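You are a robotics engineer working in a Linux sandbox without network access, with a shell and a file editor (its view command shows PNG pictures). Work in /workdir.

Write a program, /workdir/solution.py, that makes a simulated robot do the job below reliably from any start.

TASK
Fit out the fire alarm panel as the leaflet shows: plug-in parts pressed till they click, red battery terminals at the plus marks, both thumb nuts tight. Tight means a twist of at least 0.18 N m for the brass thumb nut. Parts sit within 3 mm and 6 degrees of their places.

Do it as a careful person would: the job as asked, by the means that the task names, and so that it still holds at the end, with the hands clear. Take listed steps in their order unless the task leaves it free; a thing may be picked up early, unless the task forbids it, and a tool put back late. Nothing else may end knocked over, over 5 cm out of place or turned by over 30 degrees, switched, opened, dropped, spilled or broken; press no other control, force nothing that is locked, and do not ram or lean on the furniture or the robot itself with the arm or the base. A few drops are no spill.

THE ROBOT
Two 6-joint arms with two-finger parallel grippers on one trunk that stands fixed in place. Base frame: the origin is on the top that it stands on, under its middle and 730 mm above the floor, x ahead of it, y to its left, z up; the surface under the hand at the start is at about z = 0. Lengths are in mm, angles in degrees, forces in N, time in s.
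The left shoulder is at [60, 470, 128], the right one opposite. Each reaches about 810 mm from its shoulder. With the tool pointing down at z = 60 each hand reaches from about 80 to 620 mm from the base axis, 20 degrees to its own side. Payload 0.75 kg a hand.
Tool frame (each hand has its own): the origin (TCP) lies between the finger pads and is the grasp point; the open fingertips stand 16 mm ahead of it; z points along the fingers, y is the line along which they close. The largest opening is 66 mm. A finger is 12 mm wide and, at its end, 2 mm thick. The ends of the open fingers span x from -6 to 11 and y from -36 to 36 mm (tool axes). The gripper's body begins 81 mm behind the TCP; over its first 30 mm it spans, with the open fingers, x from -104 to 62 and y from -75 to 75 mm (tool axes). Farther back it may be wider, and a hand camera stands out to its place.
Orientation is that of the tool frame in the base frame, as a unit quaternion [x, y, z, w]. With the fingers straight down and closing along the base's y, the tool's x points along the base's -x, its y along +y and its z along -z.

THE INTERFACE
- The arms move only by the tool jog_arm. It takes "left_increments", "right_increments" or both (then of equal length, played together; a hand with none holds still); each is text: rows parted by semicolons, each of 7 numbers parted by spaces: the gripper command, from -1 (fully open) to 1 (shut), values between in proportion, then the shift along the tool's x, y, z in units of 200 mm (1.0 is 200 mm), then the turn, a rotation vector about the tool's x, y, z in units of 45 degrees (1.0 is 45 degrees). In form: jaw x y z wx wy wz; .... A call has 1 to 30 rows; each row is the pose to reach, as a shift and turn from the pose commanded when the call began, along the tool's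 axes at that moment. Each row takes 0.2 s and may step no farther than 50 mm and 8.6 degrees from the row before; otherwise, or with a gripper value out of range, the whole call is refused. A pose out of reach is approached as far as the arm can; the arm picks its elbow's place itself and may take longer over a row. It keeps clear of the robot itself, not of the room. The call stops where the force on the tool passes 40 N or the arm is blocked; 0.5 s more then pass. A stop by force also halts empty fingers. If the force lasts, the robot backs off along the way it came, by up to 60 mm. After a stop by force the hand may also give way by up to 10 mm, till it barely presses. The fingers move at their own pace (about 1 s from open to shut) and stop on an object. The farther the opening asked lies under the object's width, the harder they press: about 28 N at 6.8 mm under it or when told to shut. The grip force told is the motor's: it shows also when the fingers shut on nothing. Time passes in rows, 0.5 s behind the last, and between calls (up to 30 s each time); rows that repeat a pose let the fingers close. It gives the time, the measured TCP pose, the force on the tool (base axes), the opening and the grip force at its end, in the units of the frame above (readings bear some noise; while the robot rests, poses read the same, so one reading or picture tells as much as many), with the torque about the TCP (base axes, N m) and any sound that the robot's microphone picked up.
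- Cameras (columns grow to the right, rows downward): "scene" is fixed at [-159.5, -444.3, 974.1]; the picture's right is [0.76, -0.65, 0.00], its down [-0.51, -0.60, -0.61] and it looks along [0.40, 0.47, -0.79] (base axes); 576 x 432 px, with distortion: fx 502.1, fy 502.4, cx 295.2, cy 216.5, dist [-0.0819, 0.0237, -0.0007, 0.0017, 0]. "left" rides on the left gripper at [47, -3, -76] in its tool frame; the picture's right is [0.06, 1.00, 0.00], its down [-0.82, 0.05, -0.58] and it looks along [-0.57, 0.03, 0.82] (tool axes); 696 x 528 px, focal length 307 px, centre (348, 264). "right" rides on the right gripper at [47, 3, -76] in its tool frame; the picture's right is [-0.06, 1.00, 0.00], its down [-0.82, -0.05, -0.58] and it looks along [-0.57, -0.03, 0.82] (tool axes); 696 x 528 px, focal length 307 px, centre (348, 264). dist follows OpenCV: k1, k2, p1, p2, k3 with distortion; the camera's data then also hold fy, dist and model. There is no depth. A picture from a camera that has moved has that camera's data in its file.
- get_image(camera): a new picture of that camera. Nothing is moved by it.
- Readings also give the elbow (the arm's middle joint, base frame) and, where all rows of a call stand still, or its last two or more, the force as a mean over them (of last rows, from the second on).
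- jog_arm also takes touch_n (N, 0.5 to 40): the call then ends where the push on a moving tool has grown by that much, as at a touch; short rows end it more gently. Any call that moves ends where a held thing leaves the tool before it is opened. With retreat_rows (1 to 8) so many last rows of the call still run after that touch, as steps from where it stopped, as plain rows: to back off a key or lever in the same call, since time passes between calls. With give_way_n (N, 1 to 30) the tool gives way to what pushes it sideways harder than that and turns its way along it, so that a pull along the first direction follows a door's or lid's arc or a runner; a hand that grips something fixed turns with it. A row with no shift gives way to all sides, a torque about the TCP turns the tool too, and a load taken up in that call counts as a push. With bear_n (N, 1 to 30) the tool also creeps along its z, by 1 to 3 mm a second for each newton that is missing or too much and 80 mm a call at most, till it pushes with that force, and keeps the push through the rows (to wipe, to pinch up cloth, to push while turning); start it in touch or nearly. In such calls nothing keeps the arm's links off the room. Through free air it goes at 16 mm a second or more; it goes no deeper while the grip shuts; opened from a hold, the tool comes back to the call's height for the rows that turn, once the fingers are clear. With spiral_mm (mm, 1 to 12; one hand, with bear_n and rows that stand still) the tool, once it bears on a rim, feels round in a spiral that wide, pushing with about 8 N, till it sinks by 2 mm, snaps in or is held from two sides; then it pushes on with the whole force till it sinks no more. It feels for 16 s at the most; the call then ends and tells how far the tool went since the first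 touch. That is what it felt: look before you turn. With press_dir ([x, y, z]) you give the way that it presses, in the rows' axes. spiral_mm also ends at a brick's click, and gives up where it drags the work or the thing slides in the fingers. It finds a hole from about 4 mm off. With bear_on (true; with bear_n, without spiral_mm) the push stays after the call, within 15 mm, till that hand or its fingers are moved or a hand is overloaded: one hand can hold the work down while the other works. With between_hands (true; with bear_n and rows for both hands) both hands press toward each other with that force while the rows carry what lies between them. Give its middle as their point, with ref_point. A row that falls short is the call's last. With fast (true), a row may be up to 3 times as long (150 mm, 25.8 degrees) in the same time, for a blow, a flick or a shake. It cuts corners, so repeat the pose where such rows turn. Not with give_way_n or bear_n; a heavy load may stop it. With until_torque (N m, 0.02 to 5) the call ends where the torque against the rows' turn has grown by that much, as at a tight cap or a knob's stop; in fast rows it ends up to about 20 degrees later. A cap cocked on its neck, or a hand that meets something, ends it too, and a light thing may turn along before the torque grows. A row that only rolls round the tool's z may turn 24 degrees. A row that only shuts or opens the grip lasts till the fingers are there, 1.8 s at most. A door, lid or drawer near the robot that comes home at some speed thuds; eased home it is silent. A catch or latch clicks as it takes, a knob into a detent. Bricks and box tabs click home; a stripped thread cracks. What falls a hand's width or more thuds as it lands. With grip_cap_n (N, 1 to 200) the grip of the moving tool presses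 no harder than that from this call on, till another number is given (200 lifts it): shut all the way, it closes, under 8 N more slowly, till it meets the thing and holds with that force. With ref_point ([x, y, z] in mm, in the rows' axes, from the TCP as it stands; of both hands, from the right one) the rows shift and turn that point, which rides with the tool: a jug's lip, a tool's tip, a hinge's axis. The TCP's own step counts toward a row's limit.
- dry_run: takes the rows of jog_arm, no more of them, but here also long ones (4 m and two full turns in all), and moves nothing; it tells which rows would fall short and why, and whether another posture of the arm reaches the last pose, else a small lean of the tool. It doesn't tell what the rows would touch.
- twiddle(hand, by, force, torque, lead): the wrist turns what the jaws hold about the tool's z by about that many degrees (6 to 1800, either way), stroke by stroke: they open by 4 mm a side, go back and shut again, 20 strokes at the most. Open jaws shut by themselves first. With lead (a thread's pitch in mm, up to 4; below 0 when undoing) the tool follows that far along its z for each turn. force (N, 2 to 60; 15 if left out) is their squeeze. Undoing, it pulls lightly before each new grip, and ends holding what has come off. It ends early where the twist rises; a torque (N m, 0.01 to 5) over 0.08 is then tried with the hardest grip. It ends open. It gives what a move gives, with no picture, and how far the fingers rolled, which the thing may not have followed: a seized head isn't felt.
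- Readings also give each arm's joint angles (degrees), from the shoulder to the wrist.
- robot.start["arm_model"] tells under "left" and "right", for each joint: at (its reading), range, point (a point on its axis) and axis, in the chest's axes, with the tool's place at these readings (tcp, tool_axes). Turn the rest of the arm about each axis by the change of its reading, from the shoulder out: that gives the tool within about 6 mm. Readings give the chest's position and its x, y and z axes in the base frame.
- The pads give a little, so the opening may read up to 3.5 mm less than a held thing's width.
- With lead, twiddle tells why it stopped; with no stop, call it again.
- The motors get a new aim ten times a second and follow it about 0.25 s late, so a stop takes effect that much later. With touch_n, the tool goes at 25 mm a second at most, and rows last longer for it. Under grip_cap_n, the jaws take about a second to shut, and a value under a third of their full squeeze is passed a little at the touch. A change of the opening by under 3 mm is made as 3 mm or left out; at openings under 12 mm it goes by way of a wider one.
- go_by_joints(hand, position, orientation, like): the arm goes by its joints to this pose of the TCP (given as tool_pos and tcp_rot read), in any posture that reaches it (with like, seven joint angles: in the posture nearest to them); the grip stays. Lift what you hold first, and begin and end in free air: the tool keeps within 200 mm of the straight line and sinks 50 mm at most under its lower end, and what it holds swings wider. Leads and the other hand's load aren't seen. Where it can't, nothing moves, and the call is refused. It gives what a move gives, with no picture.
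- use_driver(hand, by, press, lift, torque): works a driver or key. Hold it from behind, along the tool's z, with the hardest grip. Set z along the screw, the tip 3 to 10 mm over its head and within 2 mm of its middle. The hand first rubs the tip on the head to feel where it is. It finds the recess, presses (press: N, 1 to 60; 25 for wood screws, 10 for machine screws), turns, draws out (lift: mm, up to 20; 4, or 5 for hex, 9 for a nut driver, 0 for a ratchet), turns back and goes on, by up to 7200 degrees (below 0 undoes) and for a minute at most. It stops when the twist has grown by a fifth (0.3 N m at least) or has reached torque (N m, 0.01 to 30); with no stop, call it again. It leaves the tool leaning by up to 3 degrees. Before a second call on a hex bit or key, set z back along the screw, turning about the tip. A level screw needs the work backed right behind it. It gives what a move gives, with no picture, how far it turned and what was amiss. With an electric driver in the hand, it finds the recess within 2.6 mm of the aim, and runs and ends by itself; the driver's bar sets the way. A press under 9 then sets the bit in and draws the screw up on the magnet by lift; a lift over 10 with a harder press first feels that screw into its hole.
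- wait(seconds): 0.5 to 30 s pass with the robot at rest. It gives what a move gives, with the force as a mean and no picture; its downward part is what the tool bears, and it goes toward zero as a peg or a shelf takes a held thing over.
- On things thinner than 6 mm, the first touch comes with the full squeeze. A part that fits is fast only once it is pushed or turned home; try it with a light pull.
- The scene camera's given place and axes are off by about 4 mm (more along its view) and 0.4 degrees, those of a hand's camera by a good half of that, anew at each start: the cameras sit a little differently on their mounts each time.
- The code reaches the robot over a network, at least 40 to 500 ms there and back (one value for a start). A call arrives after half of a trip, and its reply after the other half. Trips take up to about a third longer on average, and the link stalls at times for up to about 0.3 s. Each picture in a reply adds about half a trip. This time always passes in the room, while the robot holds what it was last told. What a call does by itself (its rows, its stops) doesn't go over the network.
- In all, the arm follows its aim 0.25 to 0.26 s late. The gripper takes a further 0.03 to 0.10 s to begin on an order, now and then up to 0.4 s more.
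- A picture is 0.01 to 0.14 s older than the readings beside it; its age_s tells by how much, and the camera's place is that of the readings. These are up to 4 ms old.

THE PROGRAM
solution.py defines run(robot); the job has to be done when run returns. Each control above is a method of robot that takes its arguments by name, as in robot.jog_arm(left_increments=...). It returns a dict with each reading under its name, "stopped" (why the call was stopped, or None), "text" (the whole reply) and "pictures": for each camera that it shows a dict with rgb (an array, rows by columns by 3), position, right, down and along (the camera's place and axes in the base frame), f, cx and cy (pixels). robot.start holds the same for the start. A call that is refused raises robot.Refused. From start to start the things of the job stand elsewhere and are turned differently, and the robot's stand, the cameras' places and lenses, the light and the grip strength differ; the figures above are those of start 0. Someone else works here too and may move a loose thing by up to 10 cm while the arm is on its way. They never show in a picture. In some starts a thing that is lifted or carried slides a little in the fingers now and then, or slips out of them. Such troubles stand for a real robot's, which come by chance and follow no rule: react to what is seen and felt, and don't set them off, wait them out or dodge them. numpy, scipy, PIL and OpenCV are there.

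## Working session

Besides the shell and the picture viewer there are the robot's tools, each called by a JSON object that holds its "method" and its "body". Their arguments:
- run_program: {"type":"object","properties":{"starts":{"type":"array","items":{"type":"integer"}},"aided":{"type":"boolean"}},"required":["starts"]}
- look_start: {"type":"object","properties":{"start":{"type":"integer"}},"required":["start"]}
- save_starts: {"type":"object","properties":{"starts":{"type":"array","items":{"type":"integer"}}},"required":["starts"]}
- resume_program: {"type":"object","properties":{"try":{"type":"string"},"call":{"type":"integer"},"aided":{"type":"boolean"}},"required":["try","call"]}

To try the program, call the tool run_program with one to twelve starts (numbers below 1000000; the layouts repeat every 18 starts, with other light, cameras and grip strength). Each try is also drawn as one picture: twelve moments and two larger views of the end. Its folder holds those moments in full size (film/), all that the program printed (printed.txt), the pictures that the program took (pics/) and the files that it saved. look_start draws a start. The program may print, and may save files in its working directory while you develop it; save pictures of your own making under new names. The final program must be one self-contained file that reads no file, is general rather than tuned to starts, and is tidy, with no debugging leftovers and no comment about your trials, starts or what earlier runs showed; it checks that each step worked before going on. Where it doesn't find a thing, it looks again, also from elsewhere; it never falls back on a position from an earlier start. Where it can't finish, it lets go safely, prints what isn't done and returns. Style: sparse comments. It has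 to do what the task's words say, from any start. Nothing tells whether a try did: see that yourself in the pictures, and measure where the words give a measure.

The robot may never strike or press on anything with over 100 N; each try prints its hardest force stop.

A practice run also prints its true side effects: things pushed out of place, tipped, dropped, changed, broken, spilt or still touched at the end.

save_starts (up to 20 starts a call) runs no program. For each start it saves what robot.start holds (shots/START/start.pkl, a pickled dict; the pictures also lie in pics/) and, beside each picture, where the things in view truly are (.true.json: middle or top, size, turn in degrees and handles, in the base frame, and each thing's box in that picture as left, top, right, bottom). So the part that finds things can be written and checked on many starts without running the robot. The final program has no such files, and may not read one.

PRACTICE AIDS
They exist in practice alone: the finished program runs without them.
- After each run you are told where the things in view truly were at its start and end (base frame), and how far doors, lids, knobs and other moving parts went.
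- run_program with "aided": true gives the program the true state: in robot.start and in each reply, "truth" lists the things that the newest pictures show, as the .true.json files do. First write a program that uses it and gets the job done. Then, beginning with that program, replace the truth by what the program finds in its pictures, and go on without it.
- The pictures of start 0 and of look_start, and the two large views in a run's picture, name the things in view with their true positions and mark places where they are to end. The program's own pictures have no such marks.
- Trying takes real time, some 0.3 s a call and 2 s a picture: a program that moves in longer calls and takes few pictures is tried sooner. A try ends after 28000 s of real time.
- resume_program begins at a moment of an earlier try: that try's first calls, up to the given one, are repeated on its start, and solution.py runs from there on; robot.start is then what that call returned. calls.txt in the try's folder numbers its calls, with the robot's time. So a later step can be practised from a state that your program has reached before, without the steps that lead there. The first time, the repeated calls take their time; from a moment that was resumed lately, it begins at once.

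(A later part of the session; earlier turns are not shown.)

```bash
cd /workdir && cat src/40_world.py src/50_plan.py
```

```text
# ---------------------------------------------------------------- what stands where

WORK_AREA = np.array([[-440, -456], [340, 560]])
LEAFLET_WIDTH, LEAFLET_HEIGHT, LEAFLET_LEAN = 420, 297, 30


def block(x0, x1, y0, y1, top):
    return shift((x0 + x1) / 2, (y0 + y1) / 2), np.array([(x1 - x0) / 2, (y1 - y0) / 2, top]), 0


def post(place, radius, top):
    return shift(*place[:2]), np.array([radius, radius, top]), radius


def solid_of(box, colour=BLACK):
    T, half, rounding = box
    outline = circle(0, 0, 2 * half[0], 10) if rounding else rectangle(0, 0, *2 * half[:2])
    return prism(outline, -half[2] * (T[2, 3] > 0), half[2], colour).moved(T)


def corners_of(box, scale=1.0):
    return carry(box[0], np.array(list(itertools.product((-1, 1), repeat=3))) * box[1] * scale)


class Space:
    """Obstacles: boxes, each a pose, three half lengths and the radius of its edges along z."""

    def __init__(self, boxes):
        poses, self.halves, self.radii = map(np.array, zip(*boxes))
        self.axes, self.places = poses[:, :3, :3], poses[:, None, :3, 3]

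    def distances(self, points, chosen=slice(None)):
        over = np.abs((points - self.places[chosen]) @ self.axes[chosen]) - self.halves[chosen, None]
        radii = self.radii[chosen, None]
        flat = np.hypot(np.maximum(over[..., 0] + radii, 0), np.maximum(over[..., 1] + radii, 0)) - radii
        return np.hypot(np.maximum(flat, 0), np.maximum(over[..., 2], 0))

    def clearance(self, points):
        """Each point's distance from the nearest obstacle, at least where that is under 60 mm."""
        middle = points.mean(0, keepdims=True)
        near = self.distances(middle)[:, 0] < np.linalg.norm(points - middle, axis=1).max() + 60
        return self.distances(points, near).min(0, initial=200)


def find_leaflet(views):
    """The pose of the leaflet's foot, from its pale outline in several views."""
    t, lean = np.linspace(0.04, 0.96, 14), np.radians(LEAFLET_LEAN)
    slope, across = np.array([np.sin(lean), 0, np.cos(lean)]), np.array([0, 1.0, 0])
    outline = np.r_[np.outer(t - 0.5, across) * LEAFLET_WIDTH,
                    np.vstack([np.outer(t, slope) * LEAFLET_HEIGHT + side * across * LEAFLET_WIDTH / 2 for side in (-1, 1)])]
    inward = np.repeat([slope, across, -across], len(t), 0)
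    pictures = [cv2.GaussianBlur(view.image @ np.float32([2.3, 0.3, -1.6]), (0, 0), 1.5) for view in views]
    for view, picture in zip(views, pictures):
        picture[~view.free | view.covered([solid_of(block(-100, 100, -165, 165, RIM_TOP))], 2)] = np.nan
    best = np.array([148.0, 0.0, 0.0])
    for spans, steps, width in (((48, 120, 12), (6, 8, 3), 6), ((8, 10, 3), (2, 2, 0.75), 3)):
        tries = best + np.array(list(itertools.product(*(np.arange(-a, a + 0.1, b) for a, b in zip(spans, steps)))))
        tries = tries[tries[:, 0] - 165 * np.abs(np.radians(tries[:, 2])) > 92]
        poses = np.array([shift(x, y) @ turn('z', yaw) for x, y, yaw in tries])
        inner, outer = ((outline + side * width * inward) @ poses[:, :3, :3].transpose(0, 2, 1) + poses[:, None, :3, 3]
                        for side in (1, -1))
        scores = 0
        for view, picture in zip(views, pictures):
            step = view.sample(view.project(inner), picture) - view.sample(view.project(outer), picture)
            scores += np.nansum(np.clip(step[..., 0], -30, 30) * view.shows(inner), 1)
        best = tries[scores.argmax()]
    log('leaflet', best, scores.max())  # DBG
    return shift(*best[:2]) @ turn('z', best[2])


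class World:
    def __init__(self, arms, leaflet):
        self.arms, self.things = arms, []
        self.panel = panel_solids()
        face = leaflet @ turn('y', LEAFLET_LEAN) @ shift(30, 0, LEAFLET_HEIGHT / 2)
        self.leaflet = face, np.array([31, LEAFLET_WIDTH / 2 + 2, LEAFLET_HEIGHT / 2]), 0
        behind = leaflet @ shift(160), np.array([90, LEAFLET_WIDTH / 2, 110]), 0
        self.stands = [post(arms[0].base[:3, 3], radius, top) for radius, top in ((52, 50), (40, 900))]
        for arm in arms:
            self.stands += [post(carry(arm.base, arm.shoulder), radius, top) for radius, top in ((104, 22), (72, 200))]
        (_, y0), (x1, y1) = WORK_AREA
        beyond = [block(x1, 900, -900, 900, 900), block(-900, x1, y1 + 30, 900, 130),
                  block(-170, x1, -900, y0, 88), block(125, x1, -900, y0 - 10, 300)]
        tray = [block(-100, 100, -165, 165, BLOCK_TOP), block(-74, -42, 63, 141, BLOCK_TOP + SOCKET_DEPTH)]
        tray += [block(x - 2, x + 2, -165, 165, RIM_TOP) for x in (-98.5, 98.5)]
        tray += [block(-100, 100, y - 2, y + 2, RIM_TOP) for y in (-163.5, 163.5)]
        around = [self.leaflet, behind, *self.stands, *beyond, *(post((0, y), 3, STUD_TOP) for y in STUDS)]
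        spans = [(solid.corners.min(0), solid.corners.max(0)) for solid in self.panel]
        self.fixed, self.detailed = around + tray, around + [block(a[0], b[0], a[1], b[1], b[2]) for a, b in spans]
        lugs = [block(-13, 13, y - 12, y + 12, 2) for y in (-174, 174)]
        self.backdrop = [solid_of(box, PAPER) for box in (self.leaflet, behind, *lugs)]
        self.backdrop += map(solid_of, self.stands)

    def loose(self, kind=None):
        return [thing for thing in self.things if not thing.fitted and kind in (None, thing.kind)]

    def missing(self):
        return [kind for kind in KINDS if sum(thing.kind is kind for thing in self.things) < kind.count]

    def solids(self, but=None):
        return self.panel + self.backdrop + [s for thing in self.things if thing is not but for s in thing.solids()]

    def space(self, arm, but=None):
        other = self.arms[1 - self.arms.index(arm)]
        idle = other.rest_pose() @ shift(-25, 0, -100), np.array([95, 80, 120]), 0
        fixed = self.detailed if but and but.askew else self.fixed
        return Space([*fixed, idle, *(thing.box() for thing in self.things if thing is not but)])

    def ground(self, view):
        """The pixels that should show the bare table."""
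        pixels = np.stack(np.meshgrid(np.arange(0, view.width, 4), np.arange(0, view.height, 4)), -1)
        places = view.at_height(pixels + 1.5, 10)[..., :2]
        inside = ((places > WORK_AREA[0]) & (places < WORK_AREA[1])).all(-1).astype(np.uint8)
        inside = cv2.resize(inside, (view.width, view.height), interpolation=cv2.INTER_NEAREST) > 0
        return inside & view.free & ~view.covered(self.solids(), 3)

    def take_in(self, view, but=None):
        """Follows the known loose parts in a view, and adds those that are new."""
        for thing in sorted(self.loose(), key=lambda thing: size(thing.centre - view.eye)):
            distance, solids = size(thing.centre - view.eye), self.solids(thing)
            if thing is but or thing.askew or distance > 380 or view.shows(corners_of(thing.box(), 0.8)).mean() < 0.6:
                continue
            seen = locate(view, thing.kind, [thing.pose], 9, solids)
            if seen:
                thing.misses = 0
                if seen.quality / distance > 0.8 * thing.quality / thing.distance or size(seen.centre - thing.centre) > 8:
                    thing.lay(seen.pose)
                    thing.quality, thing.distance = seen.quality, distance
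            elif view.sees(corners_of(thing.box()), solids).all():
                log('   missed', thing.kind.name, thing.centre, np.array(DBG['last'][:4]))  # DBG
                thing.misses += 1
                if thing.misses > 1:
                    self.things.remove(thing)
        ground, solids = self.ground(view), self.solids()
        if not ground.any():
            return
        found = [search(view, kind, place, solids) for kind in KINDS for place in blobs(view, kind, ground)]
        for thing in sorted(filter(None, found), key=lambda thing: -thing.quality):
            self.add(thing.lay(thing.pose))

    def add(self, thing):
        """Takes a find as real unless something better known stands in its place."""
        def overlaps(a, b):
            return Space([b]).clearance(np.r_[corners_of(a, 0.5), [a[0][:3, 3]]]).min() == 0

        rivals = [other for other in self.things if overlaps(thing.box(), other.box()) or overlaps(other.box(), thing.box())]
        if thing.quality > 0.4 and all(not other.fitted and not other.askew and other.quality < 0.85 * thing.quality for other in rivals) \
                and not any(overlaps(thing.box(), box) for box in (self.leaflet, *self.stands)):
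            log('   new', thing.kind.name, thing.centre, thing.up, '%.2f' % thing.quality, [o.kind.name for o in rivals])  # DBG
            self.things = [other for other in self.things if other not in rivals] + [thing]


# ---------------------------------------------------------------- choosing grips and ways

WIDEST = 54
DIP = 18  # how far the soft arm may swing below its way at speed
Plan = collections.namedtuple('Plan', 'cost arm grip width opening goal final')


def hand_outline(gap):
    """Points on the hand, in its own frame, and the room that each one needs."""
    sections, points = np.array(FINGER[::-1], float).T, []
    for z in (16, 12, 7, 1, -6, -14, -23, -33, -43, -52, -66):
        x0, x1, y0, y1 = (np.interp(z, sections[0], column) for column in sections[1:])
        points += [(x, side * (gap / 2 + y), z) for x in np.linspace(x0, x1, 4) for y in (y0, y1) for side in (-1, 1)]
    points += itertools.product((-38, -4, 30), np.linspace(-75, 75, 7), (-81, -100))
    camera = (54, -70), (42, -76), (62, -82), (55, -110), (-60, -84), (-83, -88), (-106, -92), (-118, -115), (-70, -130)
    points += [(x, y, z) for x, z in camera for y in (-25, 0, 25)]
    points += [(x, y, z) for x, y in circle(0, 0, 80, 8) for z in (-135, -175, -215)]
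    points = np.array(points, float)
    return points, 1.5 + 0.06 * (TIP[2] - points[:, 2])


class Sweep:
    """The room round an arm with its fingers at some gap, and perhaps with a load."""

    def __init__(self, arm, space, gap, load=None, extra=0.0, care=1.0):
        self.arm, self.space = arm, space
        self.points, self.needs = hand_outline(gap)
        if load is not None:
            counts = np.ceil(load[1] / 6).astype(int) + 1
            grid = carry(load[0], list(itertools.product(*map(np.linspace, -load[1], load[1], counts))))
            self.points, self.needs = np.r_[self.points, grid], np.r_[self.needs, np.full(len(grid), 3.0)]
        self.needs = care * self.needs + extra

    def room(self, q, dip=0):
        """The least ratio of room to need; under 1 is too tight."""
        T = shift(z=-dip) @ self.arm.tool(q)
        points = carry(T, self.points)
        forearm = np.linspace(carry(T, (0, 0, -HAND)), (self.arm.base @ self.arm.elbow(q))[:3, 3], 7)[:-2]
        return min((np.minimum(self.space.clearance(points), points[:, 2]) / self.needs).min(),
                   self.space.clearance(forearm).min() / 45)

    def cost(self, T):
        """How awkward it is to work at this tool pose, to back off from it and to lift; None where it can't be done."""
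        arm = self.arm
        margin, room = arm.margin(T), 9.0
        if margin < 0 or min(arm.margin(arm.reachable(P)) for P in (T @ shift(z=-BACK_OFF), shift(z=LIFT) @ T)) < 0:
            return None
        for share in (0, 0.3, 0.6, 1):
            room = min(room, self.room(arm.aim(arm.reachable(T @ shift(z=-share * BACK_OFF)))))
            if room < 1:
                return None
        return max(0, 1 - margin / 14) + max(0, 1 - (room - 1) / 0.8)

    def raised(self, T, height):
        T = self.arm.reachable(shift(z=max(height - T[2, 3], 0)) @ T)
        return np.clip(self.arm.aim(T), JOINT_LOW, JOINT_HIGH)

    def crossings(self, start, goal):
        """Stations between two poses: direct ways from the lowest up, then ever wider detours."""
        heights, dice = (0, 70, 90, 110, 135, 160, 200, 250, 310), np.random.default_rng(0)
        for height in heights:
            yield [self.raised(start, height), self.raised(goal, height)]
        for spread in np.linspace(40, 130, 250):
            a, b = (self.raised(T, dice.choice(heights[:7])) for T in (start, goal))
            shares = np.sort(dice.uniform(-0.3, 1.3, dice.integers(1, 3)).clip(0, 1))
            stations = [shift(*dice.normal(0, spread, 2)) @ self.arm.tool(a + (b - a) * share) for share in shares]
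            yield [a, *(self.raised(T, dice.choice(heights[1:7])) for T in stations), b]

    def tightest(self, stations, ends, enough):
        """The least room along a way, against what can be asked so near its ends; gives up below `enough`."""
        least, legs = 1.0, zip(stations, stations[1:], [0] + [DIP] * (len(stations) - 3) + [0])
        for q, dip in ((q, dip) for a, b, dip in legs for q in self.arm.between(a, b, 18)):
            asked = min(1, *(room + size(self.arm.tool(q)[:2, 3] - place) / 100 for place, room in ends))
            least = min(least, (max(self.room(q, dip), 0) + 0.05) / (asked + 0.05))
            if least <= enough:
                break
        return least

    def way(self, goal):
        """Joint vectors that lead up, across and down to the goal, no higher than need be."""
        arm, start, end = self.arm, self.arm.tool(), self.raised(goal, 0)
        ends = [(arm.tool(q)[:2, 3], 0.85 * max(self.room(q), 0)) for q in (arm.q, end)]
        best, across = 0.5, None
        for count, stations in enumerate(self.crossings(start, goal)):
            room = self.tightest([arm.q, *stations, end], ends, best)
            if room > best:
                best, across = room, stations
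                DBG['way'] = (count, round(room, 2))  # DBG
            if best >= (1 if count < 60 else 0.85):
                break
        if not across:
            raise Trouble('there is no clear way for the %s arm' % arm.side)
        log('   way', *DBG['way'])  # DBG
        path = arm.between(arm.q, across[0], 18) + [q for a, b in zip(across, across[1:]) for q in arm.between(a, b, 29)]
        return path + across[-1:] + arm.between(across[-1], end, 14)


def next_up(kind, up):
    """The side to turn upward next, by a quarter turn about an axis that the fingers can span."""
    if up[2] == 0 and abs(np.cross(up, UPRIGHT) @ kind.extent) <= WIDEST:
        return UPRIGHT
    return (0, 1, 0) if up[2] and kind.extent[0] <= WIDEST else (1, 0, 0)


def grip_at(tip, across, direction, on_axis=False):
    axes = np.array([np.cross(across, direction), across, direction]).T
    return pose(axes, tip - axes @ (TIP * [not on_axis, 1, 1]))


def turning_grips(kind, up, new_up):
    """Grips that slant so far that the hand clears the table before and after a quarter turn."""
    up, new_up = np.array(up), np.array(new_up)
    across = np.cross(up, new_up)
    for tilt, cost in ((38, 0), (35, 0.3), (41, 0.3), (32, 0.8)):
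        direction = -up * np.cos(np.radians(tilt)) - new_up * np.sin(np.radians(tilt))
        tip = kind.centre + [0, 0, kind.foot / 2] + 5 * direction
        for axis, least in ((up, 2.6 + 5.1 * np.sin(np.radians(tilt))), (new_up, 7.0)):
            tip = tip + axis * max(0, least - (tip - kind.centre) @ axis - abs(kind.extent @ axis) / 2)
        yield cost, grip_at(tip, across, direction), abs(kind.extent @ across)


def level_grips(kind, up, cramped=False):
    """Grips from above; where the room is cramped, also shallow ones and such off the middle."""
    up = np.array(up)
    height = abs(kind.extent @ up)
    for across in np.r_[np.eye(3), -np.eye(3)]:
        width, along = abs(kind.extent @ across), np.cross(across, up)
        if across @ up or width > WIDEST or kind.round and across[0] and up[2]:
            continue
        length = abs(kind.extent @ along)
        slides = (0, 12, -12, 20, -20, 27, -27) if length > 90 else (0, length / 5, -length / 5)[:1 + 2 * cramped]
        for lean, slide, share in itertools.product((0, 10, -10, 20, -20, 30, -30), slides, (1, 0.65, 0.45)[:2 + cramped]):
            direction = -up * np.cos(np.radians(lean)) + along * np.sin(np.radians(lean))
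            depth = min(max(0.6 * height, 12), 20, height - 2.6 - 5.1 * abs(direction @ along) - 1.3 * kind.foot * up[2]) * share
            tip = kind.centre + up * (height / 2 - depth) + along * slide + (direction @ along) * along * depth / 2
            if up[2] == 0 and across[2] == 0:
                tip[2] += kind.foot / 2
            cost = (lean / 15) ** 2 + abs(slide) / 15 + 2 * (1 - share) + 0.4 * (width > length) + (across[2] != 0)
            if depth > (5 if share == 1 or cramped and not (kind.round and up[1]) else 7.5):
                yield cost, grip_at(tip, across, direction, kind is NUT), width


class Planner:
    """Finds the next move of a part: into its place, or to a spot on the table from where that gets easier."""

    def __init__(self, world, thing, seat, avoid=(), care=1.0):
        self.world, self.thing, self.kind, self.avoid, self.care = world, thing, thing.kind, avoid, care
        self.spaces = {arm: world.space(arm, thing) for arm in world.arms}
        self.sweeps, self.reserved = {}, []
        self.endings = self.ways_in(self.kind.alike(seat))

    def cost(self, arm, gap, T):
        if (arm, gap) not in self.sweeps:
            self.sweeps[arm, gap] = Sweep(arm, self.spaces[arm], gap, care=self.care)
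        return self.sweeps[arm, gap].cost(T)

    def ways_in(self, seats):
        plans = []
        for cost, grip, width in sorted(level_grips(self.kind, UPRIGHT), key=lambda option: option[0]):
            if plans and cost > min(plans)[0] + 1.5 or self.kind is NUT and grip[2, 2] > -0.999:
                continue
            for arm, seat in itertools.product(self.world.arms, seats):
                more = self.cost(arm, width + 5, seat @ grip)
                if more is not None:
                    facing = 0.002 * abs(arm.sign * arm.aim(seat @ grip)[5] + 140 * (self.kind is NUT)) + 1e-6 * len(plans)
                    plans.append(Plan(cost + more + facing, arm, grip, width, None, seat, True))
        return [plan for plan in sorted(plans) if plan.cost < min(plans).cost + 2][:16]

    def picks(self, T, plans):
        """Those plans that can start with the part at this pose, with the cost of that added."""
        spins = range(0, 360, 30) if self.kind.round and abs(T[2, 2]) > 0.9 else (0,)
        for plan, spin in itertools.product(plans, spins):
            grip = turn('z', spin) @ plan.grip
            for slack, penalty in ((14, 0), (8, 0.6)):
                opening = min(plan.width + slack, 66)
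                more = self.cost(plan.arm, opening, T @ grip)
                if more is not None:
                    more += penalty + 0.001 * abs(plan.arm.aim(T @ grip)[5])
                    more += 3 * sum(arm is plan.arm and size(P[:3] - (T @ grip)[:3]) < 6 and size(P[:3, :3] - (T @ grip)[:3, :3]) < 0.3
                                    for arm, P in self.avoid)
                    goal = None if plan.goal is None else plan.goal @ turn('z', -spin)
                    yield plan._replace(cost=plan.cost + more, grip=grip, opening=opening, goal=goal)
                    break

    def starts(self, grips):
        return [Plan(cost + 0.5 * (arm is not self.endings[0].arm), arm, grip, width, None, None, False)
                for cost, grip, width in grips for arm in self.world.arms]

    def onward(self, T):
        """The cost of the next pick if the part stood like this, or None."""
        up = Thing(self.kind, T).up
        plans = self.endings[:6] if up == UPRIGHT else self.starts(list(turning_grips(self.kind, up, next_up(self.kind, up)))[:1])
        plan = next(self.picks(T, plans), None)
        return plan and plan.cost - (self.endings[0].cost if up == UPRIGHT else 0)

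    def spots(self):
        """Free places on the table, the handiest first."""
        (x0, y0), (_, y1) = WORK_AREA
        grid = np.array(list(itertools.product(np.arange(x0 + 120, 140, 25.0), np.arange(y0 + 70, y1 - 90, 25.0), [5.0])))
        grid = np.r_[[[*self.thing.centre[:2], 5]], grid]
        free = Space([*self.world.fixed, *self.reserved, block(-100, 100, -186, 186, 10),
                      *(thing.box() for thing in self.world.things if thing is not self.thing)]).distances(grid).min(0)
        free -= max(size(self.kind.extent[:2]), size(self.kind.extent[::2]) * (self.thing.up != UPRIGHT)) / 2
        costs = (np.linalg.norm(grid - self.thing.centre, axis=1) / 250 + np.maximum(0, 45 - free) / 25
                 + np.linalg.norm(grid - self.endings[0].goal[:3, 3], axis=1) / 500)
        return [(costs[i], grid[i]) for i in np.argsort(costs) if free[i] > 14]

    def move(self, grips, new_up):
        picks = sorted(self.picks(self.thing.pose, self.starts(grips)), key=lambda plan: plan.cost)
        picks = [plan for arm in self.world.arms for plan in [plan for plan in picks if plan.arm is arm][:3]]
        best = Plan(np.inf, *[None] * 6)
        for cost, spot in self.spots() if picks else ():
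            if cost + min(plan.cost for plan in picks) > best.cost - 0.5:
                break
            for yaw in range(0, 360, 20):
                goal = shift(*spot[:2]) @ turn('z', yaw) @ self.kind.resting(new_up)
                onward = self.onward(goal) if any(plan.arm.margin(goal @ plan.grip) > 0 for plan in picks) else None
                for plan in picks if onward is not None else ():
                    swing = size(plan.arm.aim(goal @ plan.grip) - plan.arm.aim(self.thing.pose @ plan.grip))
                    total = cost + plan.cost + onward + swing / 500
                    more = self.cost(plan.arm, plan.opening, goal @ plan.grip) if total < best.cost else None
                    if more is not None and total + more < best.cost:
                        best = plan._replace(cost=total + more, goal=goal)
        return best if best.arm else None

    def clear_away(self, place):
        """A move that takes the part well away from that place."""
        self.reserved = [post(place, 80, 10)]
        return self.move(list(level_grips(self.kind, self.thing.up)), self.thing.up) if self.endings else None

    def plan(self):
        kind, up = self.kind, self.thing.up
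        if not self.endings:
            return None
        if self.thing.askew:
            return self.move(list(level_grips(kind, up, True)), up)
        if up == UPRIGHT:
            plan = min(self.picks(self.thing.pose, self.endings), key=lambda plan: plan.cost, default=None)
            good = plan and plan.cost < self.endings[0].cost + 2.8
        else:
            plan = self.move(list(turning_grips(kind, up, next_up(kind, up))), next_up(kind, up))
            good = plan and plan.cost < 5.5
        return plan if good else self.move(list(level_grips(kind, up)), up) or plan
```

```bash
cd /workdir && cat src/30_arm.py src/60_setup.py src/65_nut.py; cat dev/replay.py dev/main_toss.py dev/main_lab.py dev/build.sh dev/show.py
```

```text
# ---------------------------------------------------------------- the arms

UPPER_ARM, ELBOW_CRANK, FOREARM, HAND, REACH = 305.85, 11.23, 300.0, 199.7, 603.0
JOINT_LOW = np.array([-120, -95, 19, -100, 12, -171.0])
JOINT_HIGH = np.array([120, 67, 153, 100, 123, 171.0])
STIFFNESS = np.array([2.0, 5.2, 4.2, 1.0, 2.2, 0.5])  # N m per degree
HEAVY = np.array([False, True, True, False, False, False])
STILL = np.zeros(6)
FULL_GRIP, LIGHT_GRIP, BACK_OFF, LIFT = 200, 12, 42, 22


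def gravity_load(q):
    """Roughly how hard gravity turns each joint."""
    forearm = turn('y', q[1] + q[2])
    wrist = forearm @ turn('z', q[3])
    moment = np.cross((wrist @ turn('y', q[4]))[:3, 2], [0, 0, -1])
    elbow = forearm[0, 2] + 0.15 * moment[1]
    shoulder = elbow + 1.3 * np.sin(np.radians(q[1] + ELBOW_CRANK))
    return np.array([0, shoulder, elbow, moment @ forearm[:3, 2], moment @ wrist[:3, 1], 0])


def slopes(function, q):
    """The twist of a pose for a degree at each joint."""
    T = function(q)
    return np.array([offset(function(q + step), T) for step in np.eye(6) * 0.01]).T * 100


class Arm:
    """One arm. Joint vectors are as read; `errors` (offsets, flex, camera mount) turn them into true poses.

    The joints stick: `slack` tells for each, from -1 to 1, to which side of its play it was last driven.
    """

    def __init__(self, robot, side):
        self.robot, self.side, self.sign = robot, side, -1 if side == 'left' else 1
        model = robot.start['arm_model'][side]
        self.shoulder = np.round(robot.start['chest position']) + model['point'][1]
        self.errors, self.base = np.zeros(16), np.eye(4)
        self.slack, self.opening, self.clicked, self.pops = np.zeros(6), 66.0, False, []
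        self.read(robot.start)
        self.anchor()
        picture = robot.start['pictures'][side]
        axes = Rotation.from_matrix(np.array([picture['right'], picture['down'], picture['along']]).T).as_matrix()
        camera = pose(axes, picture['position'])
        self.stated_mount = inv(self.forward(self.q)) @ camera
        self.tint = View(picture, camera, self.stated_mount, self.gap).table_tint()

    def read(self, reply):
        side, weights = self.side, 1 / np.r_[[0.15] * 3, [0.035] * 3]
        DBG['time'] = reply['time_s']; DBG['calls'] += 1; DBG['grip'] = reply[side + '_gripper_force']  # DBG
        stated = pose(Rotation.from_quat(reply[side + '_tcp_rot']).as_matrix(), reply[side + '_tool_pos'])
        angles = np.delete(reply[side + '_joint angles'], 2)
        J, miss = slopes(self.forward, angles) * weights[:, None], offset(stated, self.forward(angles)) * weights
        self.q = angles + np.linalg.solve(J.T @ J + np.eye(6) / 0.03 ** 2, J.T @ miss)
        self.gap, self.force = reply[side + '_finger_gap'], self.base[:3, :3] @ reply[side + '_contact_force']
        self.twist = float(reply[side + '_ft_torque'] @ -stated[:3, 2])
        self.text, self.stopped = reply['text'], reply['stopped']
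        self.clicked |= 'snap' in self.text
        if 'heard' in self.text or 'short' in self.text: log('   TEXT', [l for l in self.text.split('\n') if 'heard' in l or 'short' in l])  # DBG
        return reply

    def elbow(self, q):
        return shift(*self.shoulder) @ turn('z', self.sign * q[0]) @ turn('y', q[1] + ELBOW_CRANK) @ shift(z=UPPER_ARM)

    def forward(self, q):
        wrist = self.elbow(q) @ turn('y', q[2] - ELBOW_CRANK) @ shift(z=FOREARM) @ turn('z', self.sign * q[3])
        return wrist @ turn('y', q[4]) @ turn('z', self.sign * q[5]) @ shift(z=HAND)

    def inverse(self, T):
        w = T[:3, 3] - HAND * T[:3, 2] - self.shoulder
        reach = np.clip(size(w), 10, UPPER_ARM + FOREARM - 1e-6)
        bend = np.degrees(np.arccos((reach ** 2 - UPPER_ARM ** 2 - FOREARM ** 2) / (2 * UPPER_ARM * FOREARM)))
        lift = np.degrees(np.arctan2(size(w[:2]), w[2])
                          - np.arccos((reach ** 2 + UPPER_ARM ** 2 - FOREARM ** 2) / (2 * reach * UPPER_ARM)))
        M = (turn('z', heading(w)) @ turn('y', lift + bend)).T[:3, :3] @ T[:3, :3]
        return np.array([self.sign * heading(w), lift - ELBOW_CRANK, bend + ELBOW_CRANK, self.sign * heading(M[:, 2]),
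                         np.degrees(np.arccos(np.clip(M[2, 2], -1, 1))), self.sign * heading([-M[2, 0], M[2, 1]])])

    @staticmethod
    def bend(q, errors):
        return errors[:6] + np.r_[0, errors[6:10], 0] * gravity_load(q)

    def tool(self, q=None):
        q = self.q if q is None else q
        return self.base @ self.forward(q + self.bend(q, self.errors))

    def mount(self):
        return nudge(self.stated_mount, self.errors[10:])

    def aim(self, T):
        q = self.inverse(inv(self.base) @ T)
        return q - self.bend(q - self.errors[:6], self.errors)

    def reachable(self, T):
        """The pose, leaning just so far that the wrist is within reach."""
        ray = T[:3, 3] - carry(self.base, self.shoulder)
        allowed = np.arccos(np.clip((size(ray) ** 2 + HAND ** 2 - REACH ** 2) / (2 * size(ray) * HAND), -1, 1))
        excess = np.degrees(np.arccos(np.clip(unit(ray) @ T[:3, 2], -1, 1)) - allowed)
        return nudge(T, np.r_[0, 0, 0, excess * unit(np.cross(T[:3, 2], ray))]) if excess > 0 else T

    def margin(self, T):
        """Degrees left to the nearest joint limit at this pose."""
        q = self.aim(T)
        return float(min((q - JOINT_LOW).min(), (JOINT_HIGH - q).min()))

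    def rest_pose(self):
        return self.base @ pointing((260, -self.sign * 440, 210))

    def viewing(self, target, distance, yaw, lean, row=200):
        """The tool pose that shows the target in the middle of that row of the picture."""
        T = pointing((0, 0, 0), yaw, lean)
        camera = T @ self.mount()
        return shift(*(target - carry(camera, distance * unit(np.array([0, (row - 264) / 307, 1]))))) @ T

    def look(self):
        reply = self.robot.get_image(camera=self.side)
        picture = reply['pictures'][self.side]
        DBG['calls'] += 1; DBG['keys'] = list(reply)  # DBG
        view = View(picture, self.tool() @ self.mount(), self.mount(), self.gap)
        view.arm, view.q = self, self.q
        view.balance(self.tint)
        view.index = len(DBG['pics']); DBG['pics'].append(dict(pic={k: v for k, v in picture.items() if k != 'rgb'}, side=self.side, q=self.q, gap=self.gap, camera=view.camera, mount=view.mount, base=self.base, tint=self.tint, truth=reply.get('truth'), time=DBG['time'], call=DBG['calls']))  # DBG
        return view

    def command(self, q, slack):
        """The pose to ask for so that the joints, which sag and stick, come to rest at q."""
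        load = gravity_load(q)[1]
        sag = np.array([0, 0.65 * load - 0.5, 0, 0, 0, 0])
        friction = np.array([0.14, 0.4 + 0.13 * abs(load), 0.4, 0.17, 0.2, 0.2])
        return self.forward(q - sag + friction * slack)

    def give(self, q, force):
        """How far the joints yield when the fingertips push with that force."""
        return np.degrees(slopes(lambda q: self.tool(q) @ shift(*TIP), q)[:3].T / 1000) @ force / STIFFNESS

    def fine(self, q, point=shift(*TIP)):
        """Joint steps that take a point a millimetre along x and y, sparing the heavy joints, and straight down."""
        J, side = slopes(lambda q: self.tool(q) @ point, q), np.zeros((6, 3))
        side[[0, 4, 5]] = np.linalg.inv(J[np.ix_([0, 1, 5], [0, 4, 5])])
        down = -J[2] / STIFFNESS * HEAVY
        down -= side @ (J @ down)[[0, 1, 5]]
        return side[:, :2], down / -(J[2] @ down)

    def anchor(self):
        """Takes the present pose, which has to be in free air, as the outcome of the standing command."""
        self.aimed, self.ordered = self.q, self.command(self.q, self.slack)

    def jog(self, rows, **options):
        jaw, start = np.clip(1 - self.opening / 33, -1, 1), self.q
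        text = '; '.join(' '.join('%.5f' % v for v in (jaw, *row[:3] / 200, *row[3:] / 45)) for row in rows)
        try:
            self.read(self.robot.jog_arm(**{self.side + '_increments': text}, **options))
        except self.robot.Refused as refusal:
            raise Trouble('a move of the %s arm was refused: %s' % (self.side, refusal))
        self.ordered = self.ordered @ nudge(np.eye(4), rows[-1])
        if 'pop' in self.text:
            self.pops += [carry(self.tool(q), TIP) for q in (start, self.q)]
        if self.stopped or 'now the measured one' in self.text:
            self.aimed, self.ordered = self.q, self.forward(self.q)
        if self.q[2] < ELBOW_CRANK + 2:
            self.bend_elbow()
        if 'spiral_mm' in options: log('   TEXT', [l for l in self.text.split('\n') if not l.startswith(('left_', 'right_', 'chest', 'time', 'stops so')) and 'joints allow' not in l])  # DBG
        if DBG['time'] > DBG.get('limit', 1e9): raise SystemExit('time limit')  # DBG
        if self.stopped and ('left the tool' in self.stopped or not {'bear_n', 'until_torque'} & set(options)):
            log('   stopped:', self.stopped)  # DBG
            raise Trouble('the %s arm was %s' % (self.side, self.stopped))

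    def bend_elbow(self):
        """An elbow that gets quite straight may go on to the wrong side, and would stay there."""
        q, stopped = self.aim(self.reachable(self.tool())), self.stopped
        slack = np.clip(q - self.q, -1, 1)
        T = self.command(q, slack)
        log('   ELBOW', self.q, q)  # DBG
        try:
            self.read(self.robot.go_by_joints(hand=self.side, position=T[:3, 3].tolist(), like=np.insert(q, 2, 0).tolist(),
                                              orientation=Rotation.from_matrix(T[:3, :3]).as_quat().tolist()))
            self.aimed, self.ordered, self.slack, self.stopped = self.q, T, slack, stopped
        except self.robot.Refused as refusal:
            print('The %s elbow stays straight: %s' % (self.side, refusal))
        log('   ELBOW now', self.q, self.force)  # DBG

    def steer(self, steps):
        """Goes through joint vectors, each with its slack and with a further turn that makes the joints push."""
        poses = [self.ordered]
        for q, slack, push in steps:
            start = poses[-1]
            change = offset(self.command(q + push, slack), start)
            count = int(max(size(change[:3]) / 48, size(change[3:]) / 8.3)) + 1
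            poses += [nudge(start, change * k / count) for k in range(1, count + 1)]
        self.aimed, self.slack, _ = steps[-1]
        while len(poses) > 1:
            rows = [offset(inv(poses[0]) @ T, np.eye(4)) for T in poses[1:31]]
            rows = list(itertools.takewhile(lambda row: size(row[3:]) < 170, rows))
            self.ordered = poses[0]
            self.jog(rows)
            poses = [self.ordered] + poses[len(rows) + 1:]

    def between(self, start, goal, step):
        change = offset(self.forward(goal), self.forward(start))
        count = int(max(size(change[:3]) / step, size(change[3:]) / 6.5, np.abs(goal - start).max() / 6.5)) + 1
        return [start + (goal - start) * k / count for k in range(1, count + 1)]

    def traced(self, path):
        """Steps through these joint vectors, with the slack that each move takes up."""
        steps = [(self.aimed, self.slack, 0)]
        for q in path:
            steps.append((q, np.clip(steps[-1][1] + (q - steps[-1][0]) / 0.08, -1, 1), 0))
        return steps[1:]

    def follow(self, stations, step=30.0):
        """Moves through joint vectors in free air."""
        legs = zip([self.aimed, *stations], stations)
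        self.steer(self.traced([q for a, b in legs for q in self.between(a, b, step)]))
        self.anchor()

    def straight(self, *goals, step=12.0):
        path = []
        for start, goal in zip([self.tool(self.aimed), *goals], goals):
            change = offset(goal, start)
            count = int(max(size(change[:3]) / step, size(change[3:]) / 6)) + 1
            path += [self.aim(self.reachable(nudge(start, change * k / count))) for k in range(1, count + 1)]
        return path

    def slide(self, *goals, step=12.0):
        """Moves the tool in straight lines through these poses."""
        self.follow(self.straight(*goals, step=step))

    def settle(self, goal, within, tries=3, by=()):
        """Comes down to the pose, each time from the same side of the joints' play; returns what is left over."""
        q = self.aim(self.reachable(goal))
        down = self.fine(q)[1]
        above = q - 3 * down - np.where(down < 0, -0.17, 0.17)
        lead = self.straight(*by, self.tool(above))[:-1]
        for _ in range(tries):
            self.follow([*lead, above, above, q])
            miss, lead = offset(self.tool(q) @ shift(*TIP), self.tool() @ shift(*TIP)), []
            log('      settle', miss)  # DBG
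            if size(miss * [1, 1, 0.5, 0.5, 0.5, 1]) < within:
                break
        return miss

    def push(self, force):
        """Pushes straight down with about this force, and not sideways."""
        before, start = self.ordered, self.inverse(self.ordered)
        change = self.give(self.q, self.force - [0, 0, force])
        count = int(max(abs(self.force[2] - force) / 3, size(offset(self.forward(start + change), before)[:3]) / 4)) + 1
        self.jog([offset(inv(before) @ self.forward(start + change * (k + 1) / count), np.eye(4)) for k in range(count)])
        self.aimed, self.slack = self.q, np.zeros(6)

    def ease(self):
        self.push(0)
        self.anchor()

    def bear(self, force, rows, **options):
        """Goes down till it bears on something, and keeps bearing through the rows."""
        self.jog(rows, bear_n=force, press_dir=[float(v) for v in -self.tool()[2, :3]], **options)
        self.aimed, self.slack, self.ordered = self.q, np.zeros(6), self.forward(self.q)

    @property
    def roll(self):
        return self.sign * self.q[5]

    def rolling(self, angle, step=23.0):
        """Rows that turn the hand about its own axis till the wrist stands at that angle."""
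        count = int(abs(angle - self.roll) / step) + 1
        return [np.r_[STILL[:5], (angle - self.roll) * (k + 1) / count] for k in range(count)]

    def set_jaws(self, opening, **options):
        self.opening = opening
        self.jog([STILL], **options)

    def holds(self, width):
        return self.opening == 0 and self.gap > width - 5

    def let_go(self, opening):
        self.set_jaws(opening)
        self.slide(self.tool(self.aimed) @ shift(z=-BACK_OFF))


class Calibration:
    """Finds where the panel stands and the arms' errors from the hand cameras' views of panel and fingers."""

    ARM_SPREAD = np.r_[2, 1.5, 1.5, 4, 2, 2, [0.4] * 4, 2.5, 2.5, 4, [0.3] * 3]
    SPREAD = np.r_[60, 60, 2.5, 10, ARM_SPREAD, ARM_SPREAD]
    NOISE = np.r_[[0.45] * 3, [0.1] * 3]

    def __init__(self, arms):
        self.arms, self.sightings, self.mounts = arms, [], {}
        self.start_at(np.zeros(3), 0)

    def start_at(self, place, yaw):
        self.guess = np.r_[place[:2], 0, yaw, np.zeros(32)]
        self.values, self.covariance = self.guess.copy(), np.diag(self.SPREAD ** 2)
< truncated lines 294-391 >
...nt8))
        outlines = cv2.findContours(green, cv2.RETR_EXTERNAL, cv2.CHAIN_APPROX_NONE)[0]
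        outlines = [view.at_height(o[:, 0], BOARD_TOP)[:, :2].astype(np.float32) for o in outlines]
        outlines = [o for o in outlines if 4000 < cv2.contourArea(o) < 50000 and np.abs(o).max() < 900]
        if not outlines:
            return None
        middle, sides, yaw = cv2.minAreaRect(max(outlines, key=cv2.contourArea))
        log('board', middle, sides, yaw)  # DBG
        return np.array([*middle, BOARD_TOP]), wrap(yaw, 90), 165 < min(sides) and max(sides) < 215

    def find_panel(self):
        arm = self.left
        spots = [np.array([x, y, 0.0]) for x, y in ((390, 90), (390, 220), (300, 0), (250, 200), (430, -20))]
        for _ in range(9):
            if not spots:
                break
            spot = spots.pop(0)
            goals = [arm.viewing(spot, 330, -35, lean, 170) for lean in (-5, 0, 5, 10, 15, 20, 30)]
            arm.follow([arm.aim(next((goal for goal in goals if arm.margin(goal) > 3), goals[-1]))])
            view = arm.look()
            board = self.board_in(view)
            if board is None:
                continue
            middle, yaw, whole = board
            if whole:
                guess = shift(*middle[:2]) @ turn('z', yaw) @ shift(y=-60)
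                tries = [guess @ shift(z=z) @ turn('z', a) for z in (0, -12, 12) for a in (0, -2, 2)]
                fit = Fit(self.panel, view, best_of(self.panel, view, tries, 14), [30, 30, 30, 5, 5, 5],
                          (10, 7, 5, 3, 2, 2), 8)
                log('first fit', fit.share, fit.count)  # DBG
                if fit.share > 0.7:
                    self.calibration.start_at(fit.pose[:3, 3], heading(fit.pose[:3, 0]))
                    view.camera = arm.base @ view.camera
                    fit.pose, fit.information = arm.base @ fit.pose, np.diag(1 / np.r_[[1.0] * 3, [0.3] * 3] ** 2)
                    self.calibration.add_panel(view, fit)
                    return
            if size(middle[:2] - spot[:2]) > 15:
                spots.insert(0, middle)
        raise Trouble('the panel was not found')

    def sight_panel(self, view, model, enough):
        """The panel as the view shows it, or None. The search widens till it fits well."""
        spread, fits = self.calibration.spread(view), []
        doubt = np.sqrt(spread.diagonal())[:3].max()
        turned = [shift(z=z) @ turn('z', a) for z in (0, -7, 7) for a in (0, -2, 2, -4, 4)]
        tilted = [T @ turn(axis, a) for T in turned for axis in 'xy' for a in (-4, 4)]
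        for guesses, reach in (([], 0), (turned, 16), (turned, 44), (tilted, 44))[int(doubt > 3.5) + int(doubt > 9):]:
            guess = best_of(model, view, guesses, reach) if guesses else np.eye(4)
            for reaches in [(10, 7, 5, 3, 2, 2)] * 3 if guesses else [(8, 5, 3, 2, 2)]:
                fits.append(Fit(model, view, guess, 9 * spread + bool(fits) * np.diag([9, 9, 9, 1, 1, 1]), reaches, 8))
                guess = fits[-1].pose
                if fits[-1].share > enough + 0.05:
                    break
            fit = max(fits, key=lambda fit: fit.share * (fit.count > 100))
            if fit.share > enough + 0.05:
                break
        log('   panel', view.index, view.arm.side, '%.2f' % fit.share, fit.count, len(fits), 'doubt %.1f' % doubt, 'tool', offset(inv(fit.pose) @ view.tool, view.tool))  # DBG
        DBG['pics'][view.index]['seen'] = inv(fit.pose) @ view.camera  # DBG
        return fit if fit.share > enough and fit.count > 100 else None

    def calibrate(self):
        """Returns the views that were taken for it."""
        self.right.follow([self.right.aim(self.right.rest_pose())])
        self.find_panel()
        views = []
        for arm in self.arms:
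            side, wanted = -arm.sign, 5
            for x, y, z, yaw, lean in ((-20, 110, 190, 0, -15), (-30, 130, 150, -70, -30), (-40, 120, 140, 50, -35),
                                       (-130, 130, 130, -10, 25), (-30, 140, 130, -150, -20), (-60, 90, 170, -30, -10),
                                       (-30, 100, 180, 10, -20), (-80, 60, 150, -50, 0)):
                goal = pointing((x, side * y + 10, z), side * yaw, lean)
                while arm.margin(goal) < 2 and abs(goal[1, 3]) < 260:
                    goal = shift(-6, side * 10) @ goal
                arm.follow([arm.aim(goal)])
                views.append(arm.look())
                fit = self.sight_panel(views[-1], self.panel, 0.68)
                if fit:
                    self.calibration.add_panel(views[-1], fit)
                    wanted -= 1
                if not wanted:
                    break
            if wanted > 2:
                raise Trouble('the %s camera does not make out the panel' % arm.side)
            arm.follow([arm.aim(arm.rest_pose())])
            views.append(arm.look())
            self.measure_fingers(views[-1])
        log('calibration', self.calibration.values)  # DBG
        for view in views:
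            view.mount = view.arm.mount()
            view.camera = view.arm.tool(view.q) @ view.mount
            DBG['pics'][view.index].update(final=view.camera, fmount=view.mount)  # DBG
        return views


# ---------------------------------------------------------------- the thumb nuts

PITCH, FREE_TURNS, ROLL = 1.0, 5.3, 163
TIGHT = 0.27  # N m as read, which includes the wrist's own friction


class Nut:
    """A thumb nut on its stud, which the wrist turns stroke by stroke."""

    def __init__(self, thing, plan, seat):
        self.thing, self.plan, self.seat, self.arm = thing, plan, seat, plan.arm
        self.opening, self.turns = plan.width + 14, 0.0
        self.q = self.arm.aim(shift(z=2) @ seat @ plan.grip)

    def grip(self, roll):
        return self.arm.tool(np.r_[self.q[:5], self.arm.sign * roll])

    def take(self, roll, squeeze):
        arm, goal = self.arm, self.grip(roll)
        if size(offset(goal, arm.tool())[:2]) > 3.5 and arm.opening == 0:
            self.let_go()
        arm.opening = self.opening
        arm.jog([STILL, *arm.rolling(roll)])
        arm.anchor()
        miss = offset(goal, arm.tool())
        log('   rolled back', miss[:3], arm.force)  # DBG
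        if size(miss[:3] * [1, 1, 0.55]) > 2:
            miss = arm.settle(goal, 1.8)
            arm.steer([(arm.aimed, np.zeros(6), 0)])
        arm.set_jaws(0, grip_cap_n=squeeze)
        log('   regrip', miss[:3], offset(goal, arm.tool())[:3], arm.gap, arm.force, '%.3f' % arm.twist, DBG['grip'])  # DBG
        if abs(arm.gap - self.plan.width + 1) > 3:
            raise Trouble('the fingers have missed the thumb nut')

    def stroke(self, rows, bear=None, **options):
        """Returns whether the twist has risen."""
        arm, start = self.arm, self.arm.roll
        arm.bear(bear, rows, **options) if bear else arm.jog(rows, **options)
        self.turns += (arm.roll - start) / 360
        log('   STROKE', '%.1f %.2f %.3f' % (arm.roll - start, self.turns, arm.twist), offset(self.grip(arm.roll), arm.tool())[:3], arm.gap, arm.force, arm.stopped)  # DBG
        return 'torque' in (arm.stopped or '')

    def let_go(self):
        self.arm.set_jaws(self.opening)
        self.arm.anchor()
        self.arm.slide(self.arm.tool() @ shift(z=-BACK_OFF))

    def start(self):
        """Turns it on under a light push; a light pull then tells whether the thread has caught."""
        arm = self.arm
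        for _ in range(3):
            try:
                self.stroke(arm.rolling(ROLL, 15), 4, until_torque=0.15)
                arm.ease()
                height = arm.tool()[2, 3]
                for _ in range(4):
                    arm.push(-7)
                    log('   pull', arm.tool()[2, 3] - height, arm.force)  # DBG
                    if arm.tool()[2, 3] > height + 3:
                        return False
                arm.ease()
                return True
            except Trouble as trouble:
                log('TROUBLE', trouble)  # DBG
                self.take(-ROLL, FULL_GRIP)
        raise Trouble('the thumb nut does not catch its thread')

    def run(self, turns):
        """Runs it down with a light grip, till it has made so many turns in all or is twice felt to bear."""
        arm, felt = self.arm, 0
        for _ in range(16):
            if felt > 1 or self.turns > turns - 0.08:
                return
            try:
                self.take(-ROLL, LIGHT_GRIP)
                start, step = self.turns, 23 if self.turns < FREE_TURNS - 0.1 else 11.5
                rises = self.stroke(arm.rolling(min(ROLL, arm.roll + 360 * (turns - start)), step), until_torque=0.1)
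                felt = rises + felt * (rises and self.turns - start < 0.15)
                arm.ease()
            except Trouble as trouble:
                log('TROUBLE', trouble)  # DBG
                self.let_go()
        raise Trouble('the thumb nut cannot be run down')

    def tighten(self):
        """Turns it with a firm grip till the twist is well over the measure; returns the degrees that this took."""
        arm, start = self.arm, self.turns
        for attempt in range(12):
            try:
                self.take(-100, FULL_GRIP)
                if not self.stroke(arm.rolling(45, 5), until_torque=0.17):
                    continue
                arm.ease()
                place, twists = arm.tool()[:2, 3], [0]
                while len(twists) < 40 and size(arm.tool()[:2, 3] - place) < 3.5:
                    self.stroke([np.r_[STILL[:5], 2.5]] * 3)
                    twists.append(arm.twist)
                    if np.mean(twists[-2:]) > max(TIGHT - 0.007 * attempt, 0.23):
                        print('Thumb nut tightened with %.2f N m.' % np.mean(twists[-2:]))
                        return 360 * (self.turns - start)
            except Trouble as trouble:
                log('TROUBLE', trouble)  # DBG
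                self.let_go()
        raise Trouble('a thumb nut does not get tight')


# rebuilds bench + world from a run's log up to a time
import sys,re; sys.path.insert(0,'/workdir/dev')
from show import *
def nums(t): return np.array(re.findall(r'-?\d+\.?\d*(?:e-?\d+)?',t),float)
def rebuild(run,upto):
    r=glob.glob(f'/workdir/runs/{run}*')[0]; s=int(r.split('start')[1]); txt=open(r+'/log.txt').read(); D=load_run(run)
    rb=type('R',(),{})(); rb.start=pickle.load(open(f'/workdir/shots/{s%18}/start.pkl','rb')); j=S.Job(rb)
    j.calibration.values=nums(re.search(r'calibration \[(.*?)\]',txt,re.S).group(1)); j.calibration.publish()
    x,y,a=nums(re.search(r'leaflet \[(.*?)\]',txt).group(1)); j.world=w=World(j.arms,shift(x,y)@turn('z',a))
    for a in j.arms: a.q=a.aim(a.rest_pose()); a.anchor()
    snaps=[n for n in D.get('snaps',[]) if n['time']<=upto]
    if snaps:
        n=snaps[-1]
        for k,T,f in n['things']: t=Thing(KINDS[k],T); t.fitted=f; w.things.append(t)
        for a,q in zip(j.arms,n['q']): a.q=q; a.anchor()
    return j,w,D


def rig(robot):
    dice = np.random.default_rng(int(abs(robot.start['left_tool_pos'][0] * 1000 + robot.start['right_tool_pos'][1] * 10)))
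    chosen = set(dice.choice([i for i in range(len(SEATS)) if SEATS[i][0] is not COVER], 4, replace=False)); bring = Job.bring
    def tossing(job, thing, plan, height):
        n = sum(t.fitted for t in job.world.things); arm = plan.arm
        if not plan.final or n not in chosen: return bring(job, thing, plan, height)
        chosen.discard(n); thing.pose = arm.tool() @ job.held
        path = Sweep(arm, job.world.space(arm, thing), arm.gap, Thing(thing.kind, job.held).box(), 5).way(shift(z=height + 25) @ plan.goal @ inv(job.held))
        over = [i for i, q in enumerate(path) if (np.abs(arm.tool(q)[:2, 3]) < [115, 180]).all()]
        i = max(int(dice.choice(over[:max(len(over) // 2, 1)])), 1)
        arm.follow(path[:i]); arm.opening = plan.width + 14; arm.follow(path[i:i + 1]); arm.set_jaws(0)
        log('TOSSED', thing.kind.name, arm.tool()[:3, 3])
        raise Trouble('tossed')
    Job.bring = tossing


whole = run
def run(robot):
    DBG['file']=open('log.txt','w'); DBG['limit']=4000
    try:
        import traceback
        rig(robot)
        whole(robot)
    except BaseException: log(traceback.format_exc()); print(traceback.format_exc()[-300:])
    finally:
        print('time %.0f'%DBG['time'])
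        DBG.pop('file').close(); DBG['file']=None; DBG.pop('last',None); DBG.pop('askew',None); pickle.dump(DBG,open('dbg.pkl','wb'))


whole = run
def run(robot):
    DBG['file']=open('log.txt','w'); DBG['limit']=LIMIT
    try:
        import traceback
        SEATS[:]=SEATS[FIRST:]
        whole(robot)
    except BaseException: log(traceback.format_exc()); print(traceback.format_exc()[-300:])
    finally:
        print('time %.0f'%DBG['time'])
        DBG.pop('file').close(); DBG['file']=None; DBG.pop('last',None); DBG.pop('askew',None); pickle.dump(DBG,open('dbg.pkl','wb'))
FIRST,LIMIT=0,3300
#!/bin/bash
# build.sh main.py  -> solution.py with debug lines
cat /workdir/src/*.py $1 > /workdir/solution.py; python3 -m py_compile /workdir/solution.py
# show.py run idx... : pictures with in-hand overlay (magenta fit, cyan guess)
import sys; sys.path.insert(0,'/workdir/dev')
from data import *
import solution as S, cv2
from solution import *
def load_run(r):
    r=(glob.glob(f'/workdir/runs/{r}') or glob.glob(f'/workdir/runs/{r}*'))[0]; D=pickle.load(open(r+'/dbg.pkl','rb'))
    files=sorted((f for f in glob.glob(r+'/pics/*.png') if not os.path.basename(f).startswith('000')),key=lambda f:int(os.path.basename(f).split('_')[0]))
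    for p,f in zip(D['pics'],files[len(files)-len(D['pics']):] if len(files)>len(D['pics']) else files): p['file']=f
    return D
def vw(p,key='camera'):
    v=S.View({'rgb':cv2.imread(p['file'])[...,::-1],**p['pic']},p.get(key,p['camera']),p['mount'],p['gap']); v.balance(p['tint']); return v
def dots(im,v,model,T,col,k,o):
    pts=model.marks(v,T,3)[0]
    for q in (v.project(carry(T,pts))-o+.5)*k-.5: cv2.circle(im,tuple(np.round(q).astype(int)),0,col,-1)
if __name__=='__main__':
    a=sys.argv[1:]; full='f' in a; a=[x for x in a if x!='f']
    D=load_run(a[0]); ims=[]
    for i in map(int,a[1:]):
        p=D['pics'][i]; v=vw(p); (x0,y0,x1,y1),k=((0,0,696,528),.72) if full else ((218,70,478,330),1.45)
        im=cv2.resize(np.clip(255*(np.clip(v.image[y0:y1,x0:x1,::-1],0,255)/255)**0.75,0,255).astype(np.uint8),None,fx=k,fy=k,interpolation=cv2.INTER_CUBIC)
        if 'held' in p:
            m=Model(KINDS[p['held'][0]].solids); dots(im,v,m,v.tool@p['guess'],(255,255,0),k,np.array([x0,y0])); dots(im,v,m,v.tool@p['held'][1],(255,0,255),k,np.array([x0,y0]))
        im=np.ascontiguousarray(im[::-1,::-1]); cv2.putText(im,str(i),(4,16),0,.55,(0,255,255),1); ims.append(im)
    c=min(3 if full else 4,len(ims))
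    while len(ims)%c: ims.append(ims[0]*0)
    cv2.imwrite('/tmp/m.png',np.vstack([np.hstack(ims[i:i+c]) for i in range(0,len(ims),c)]))
```

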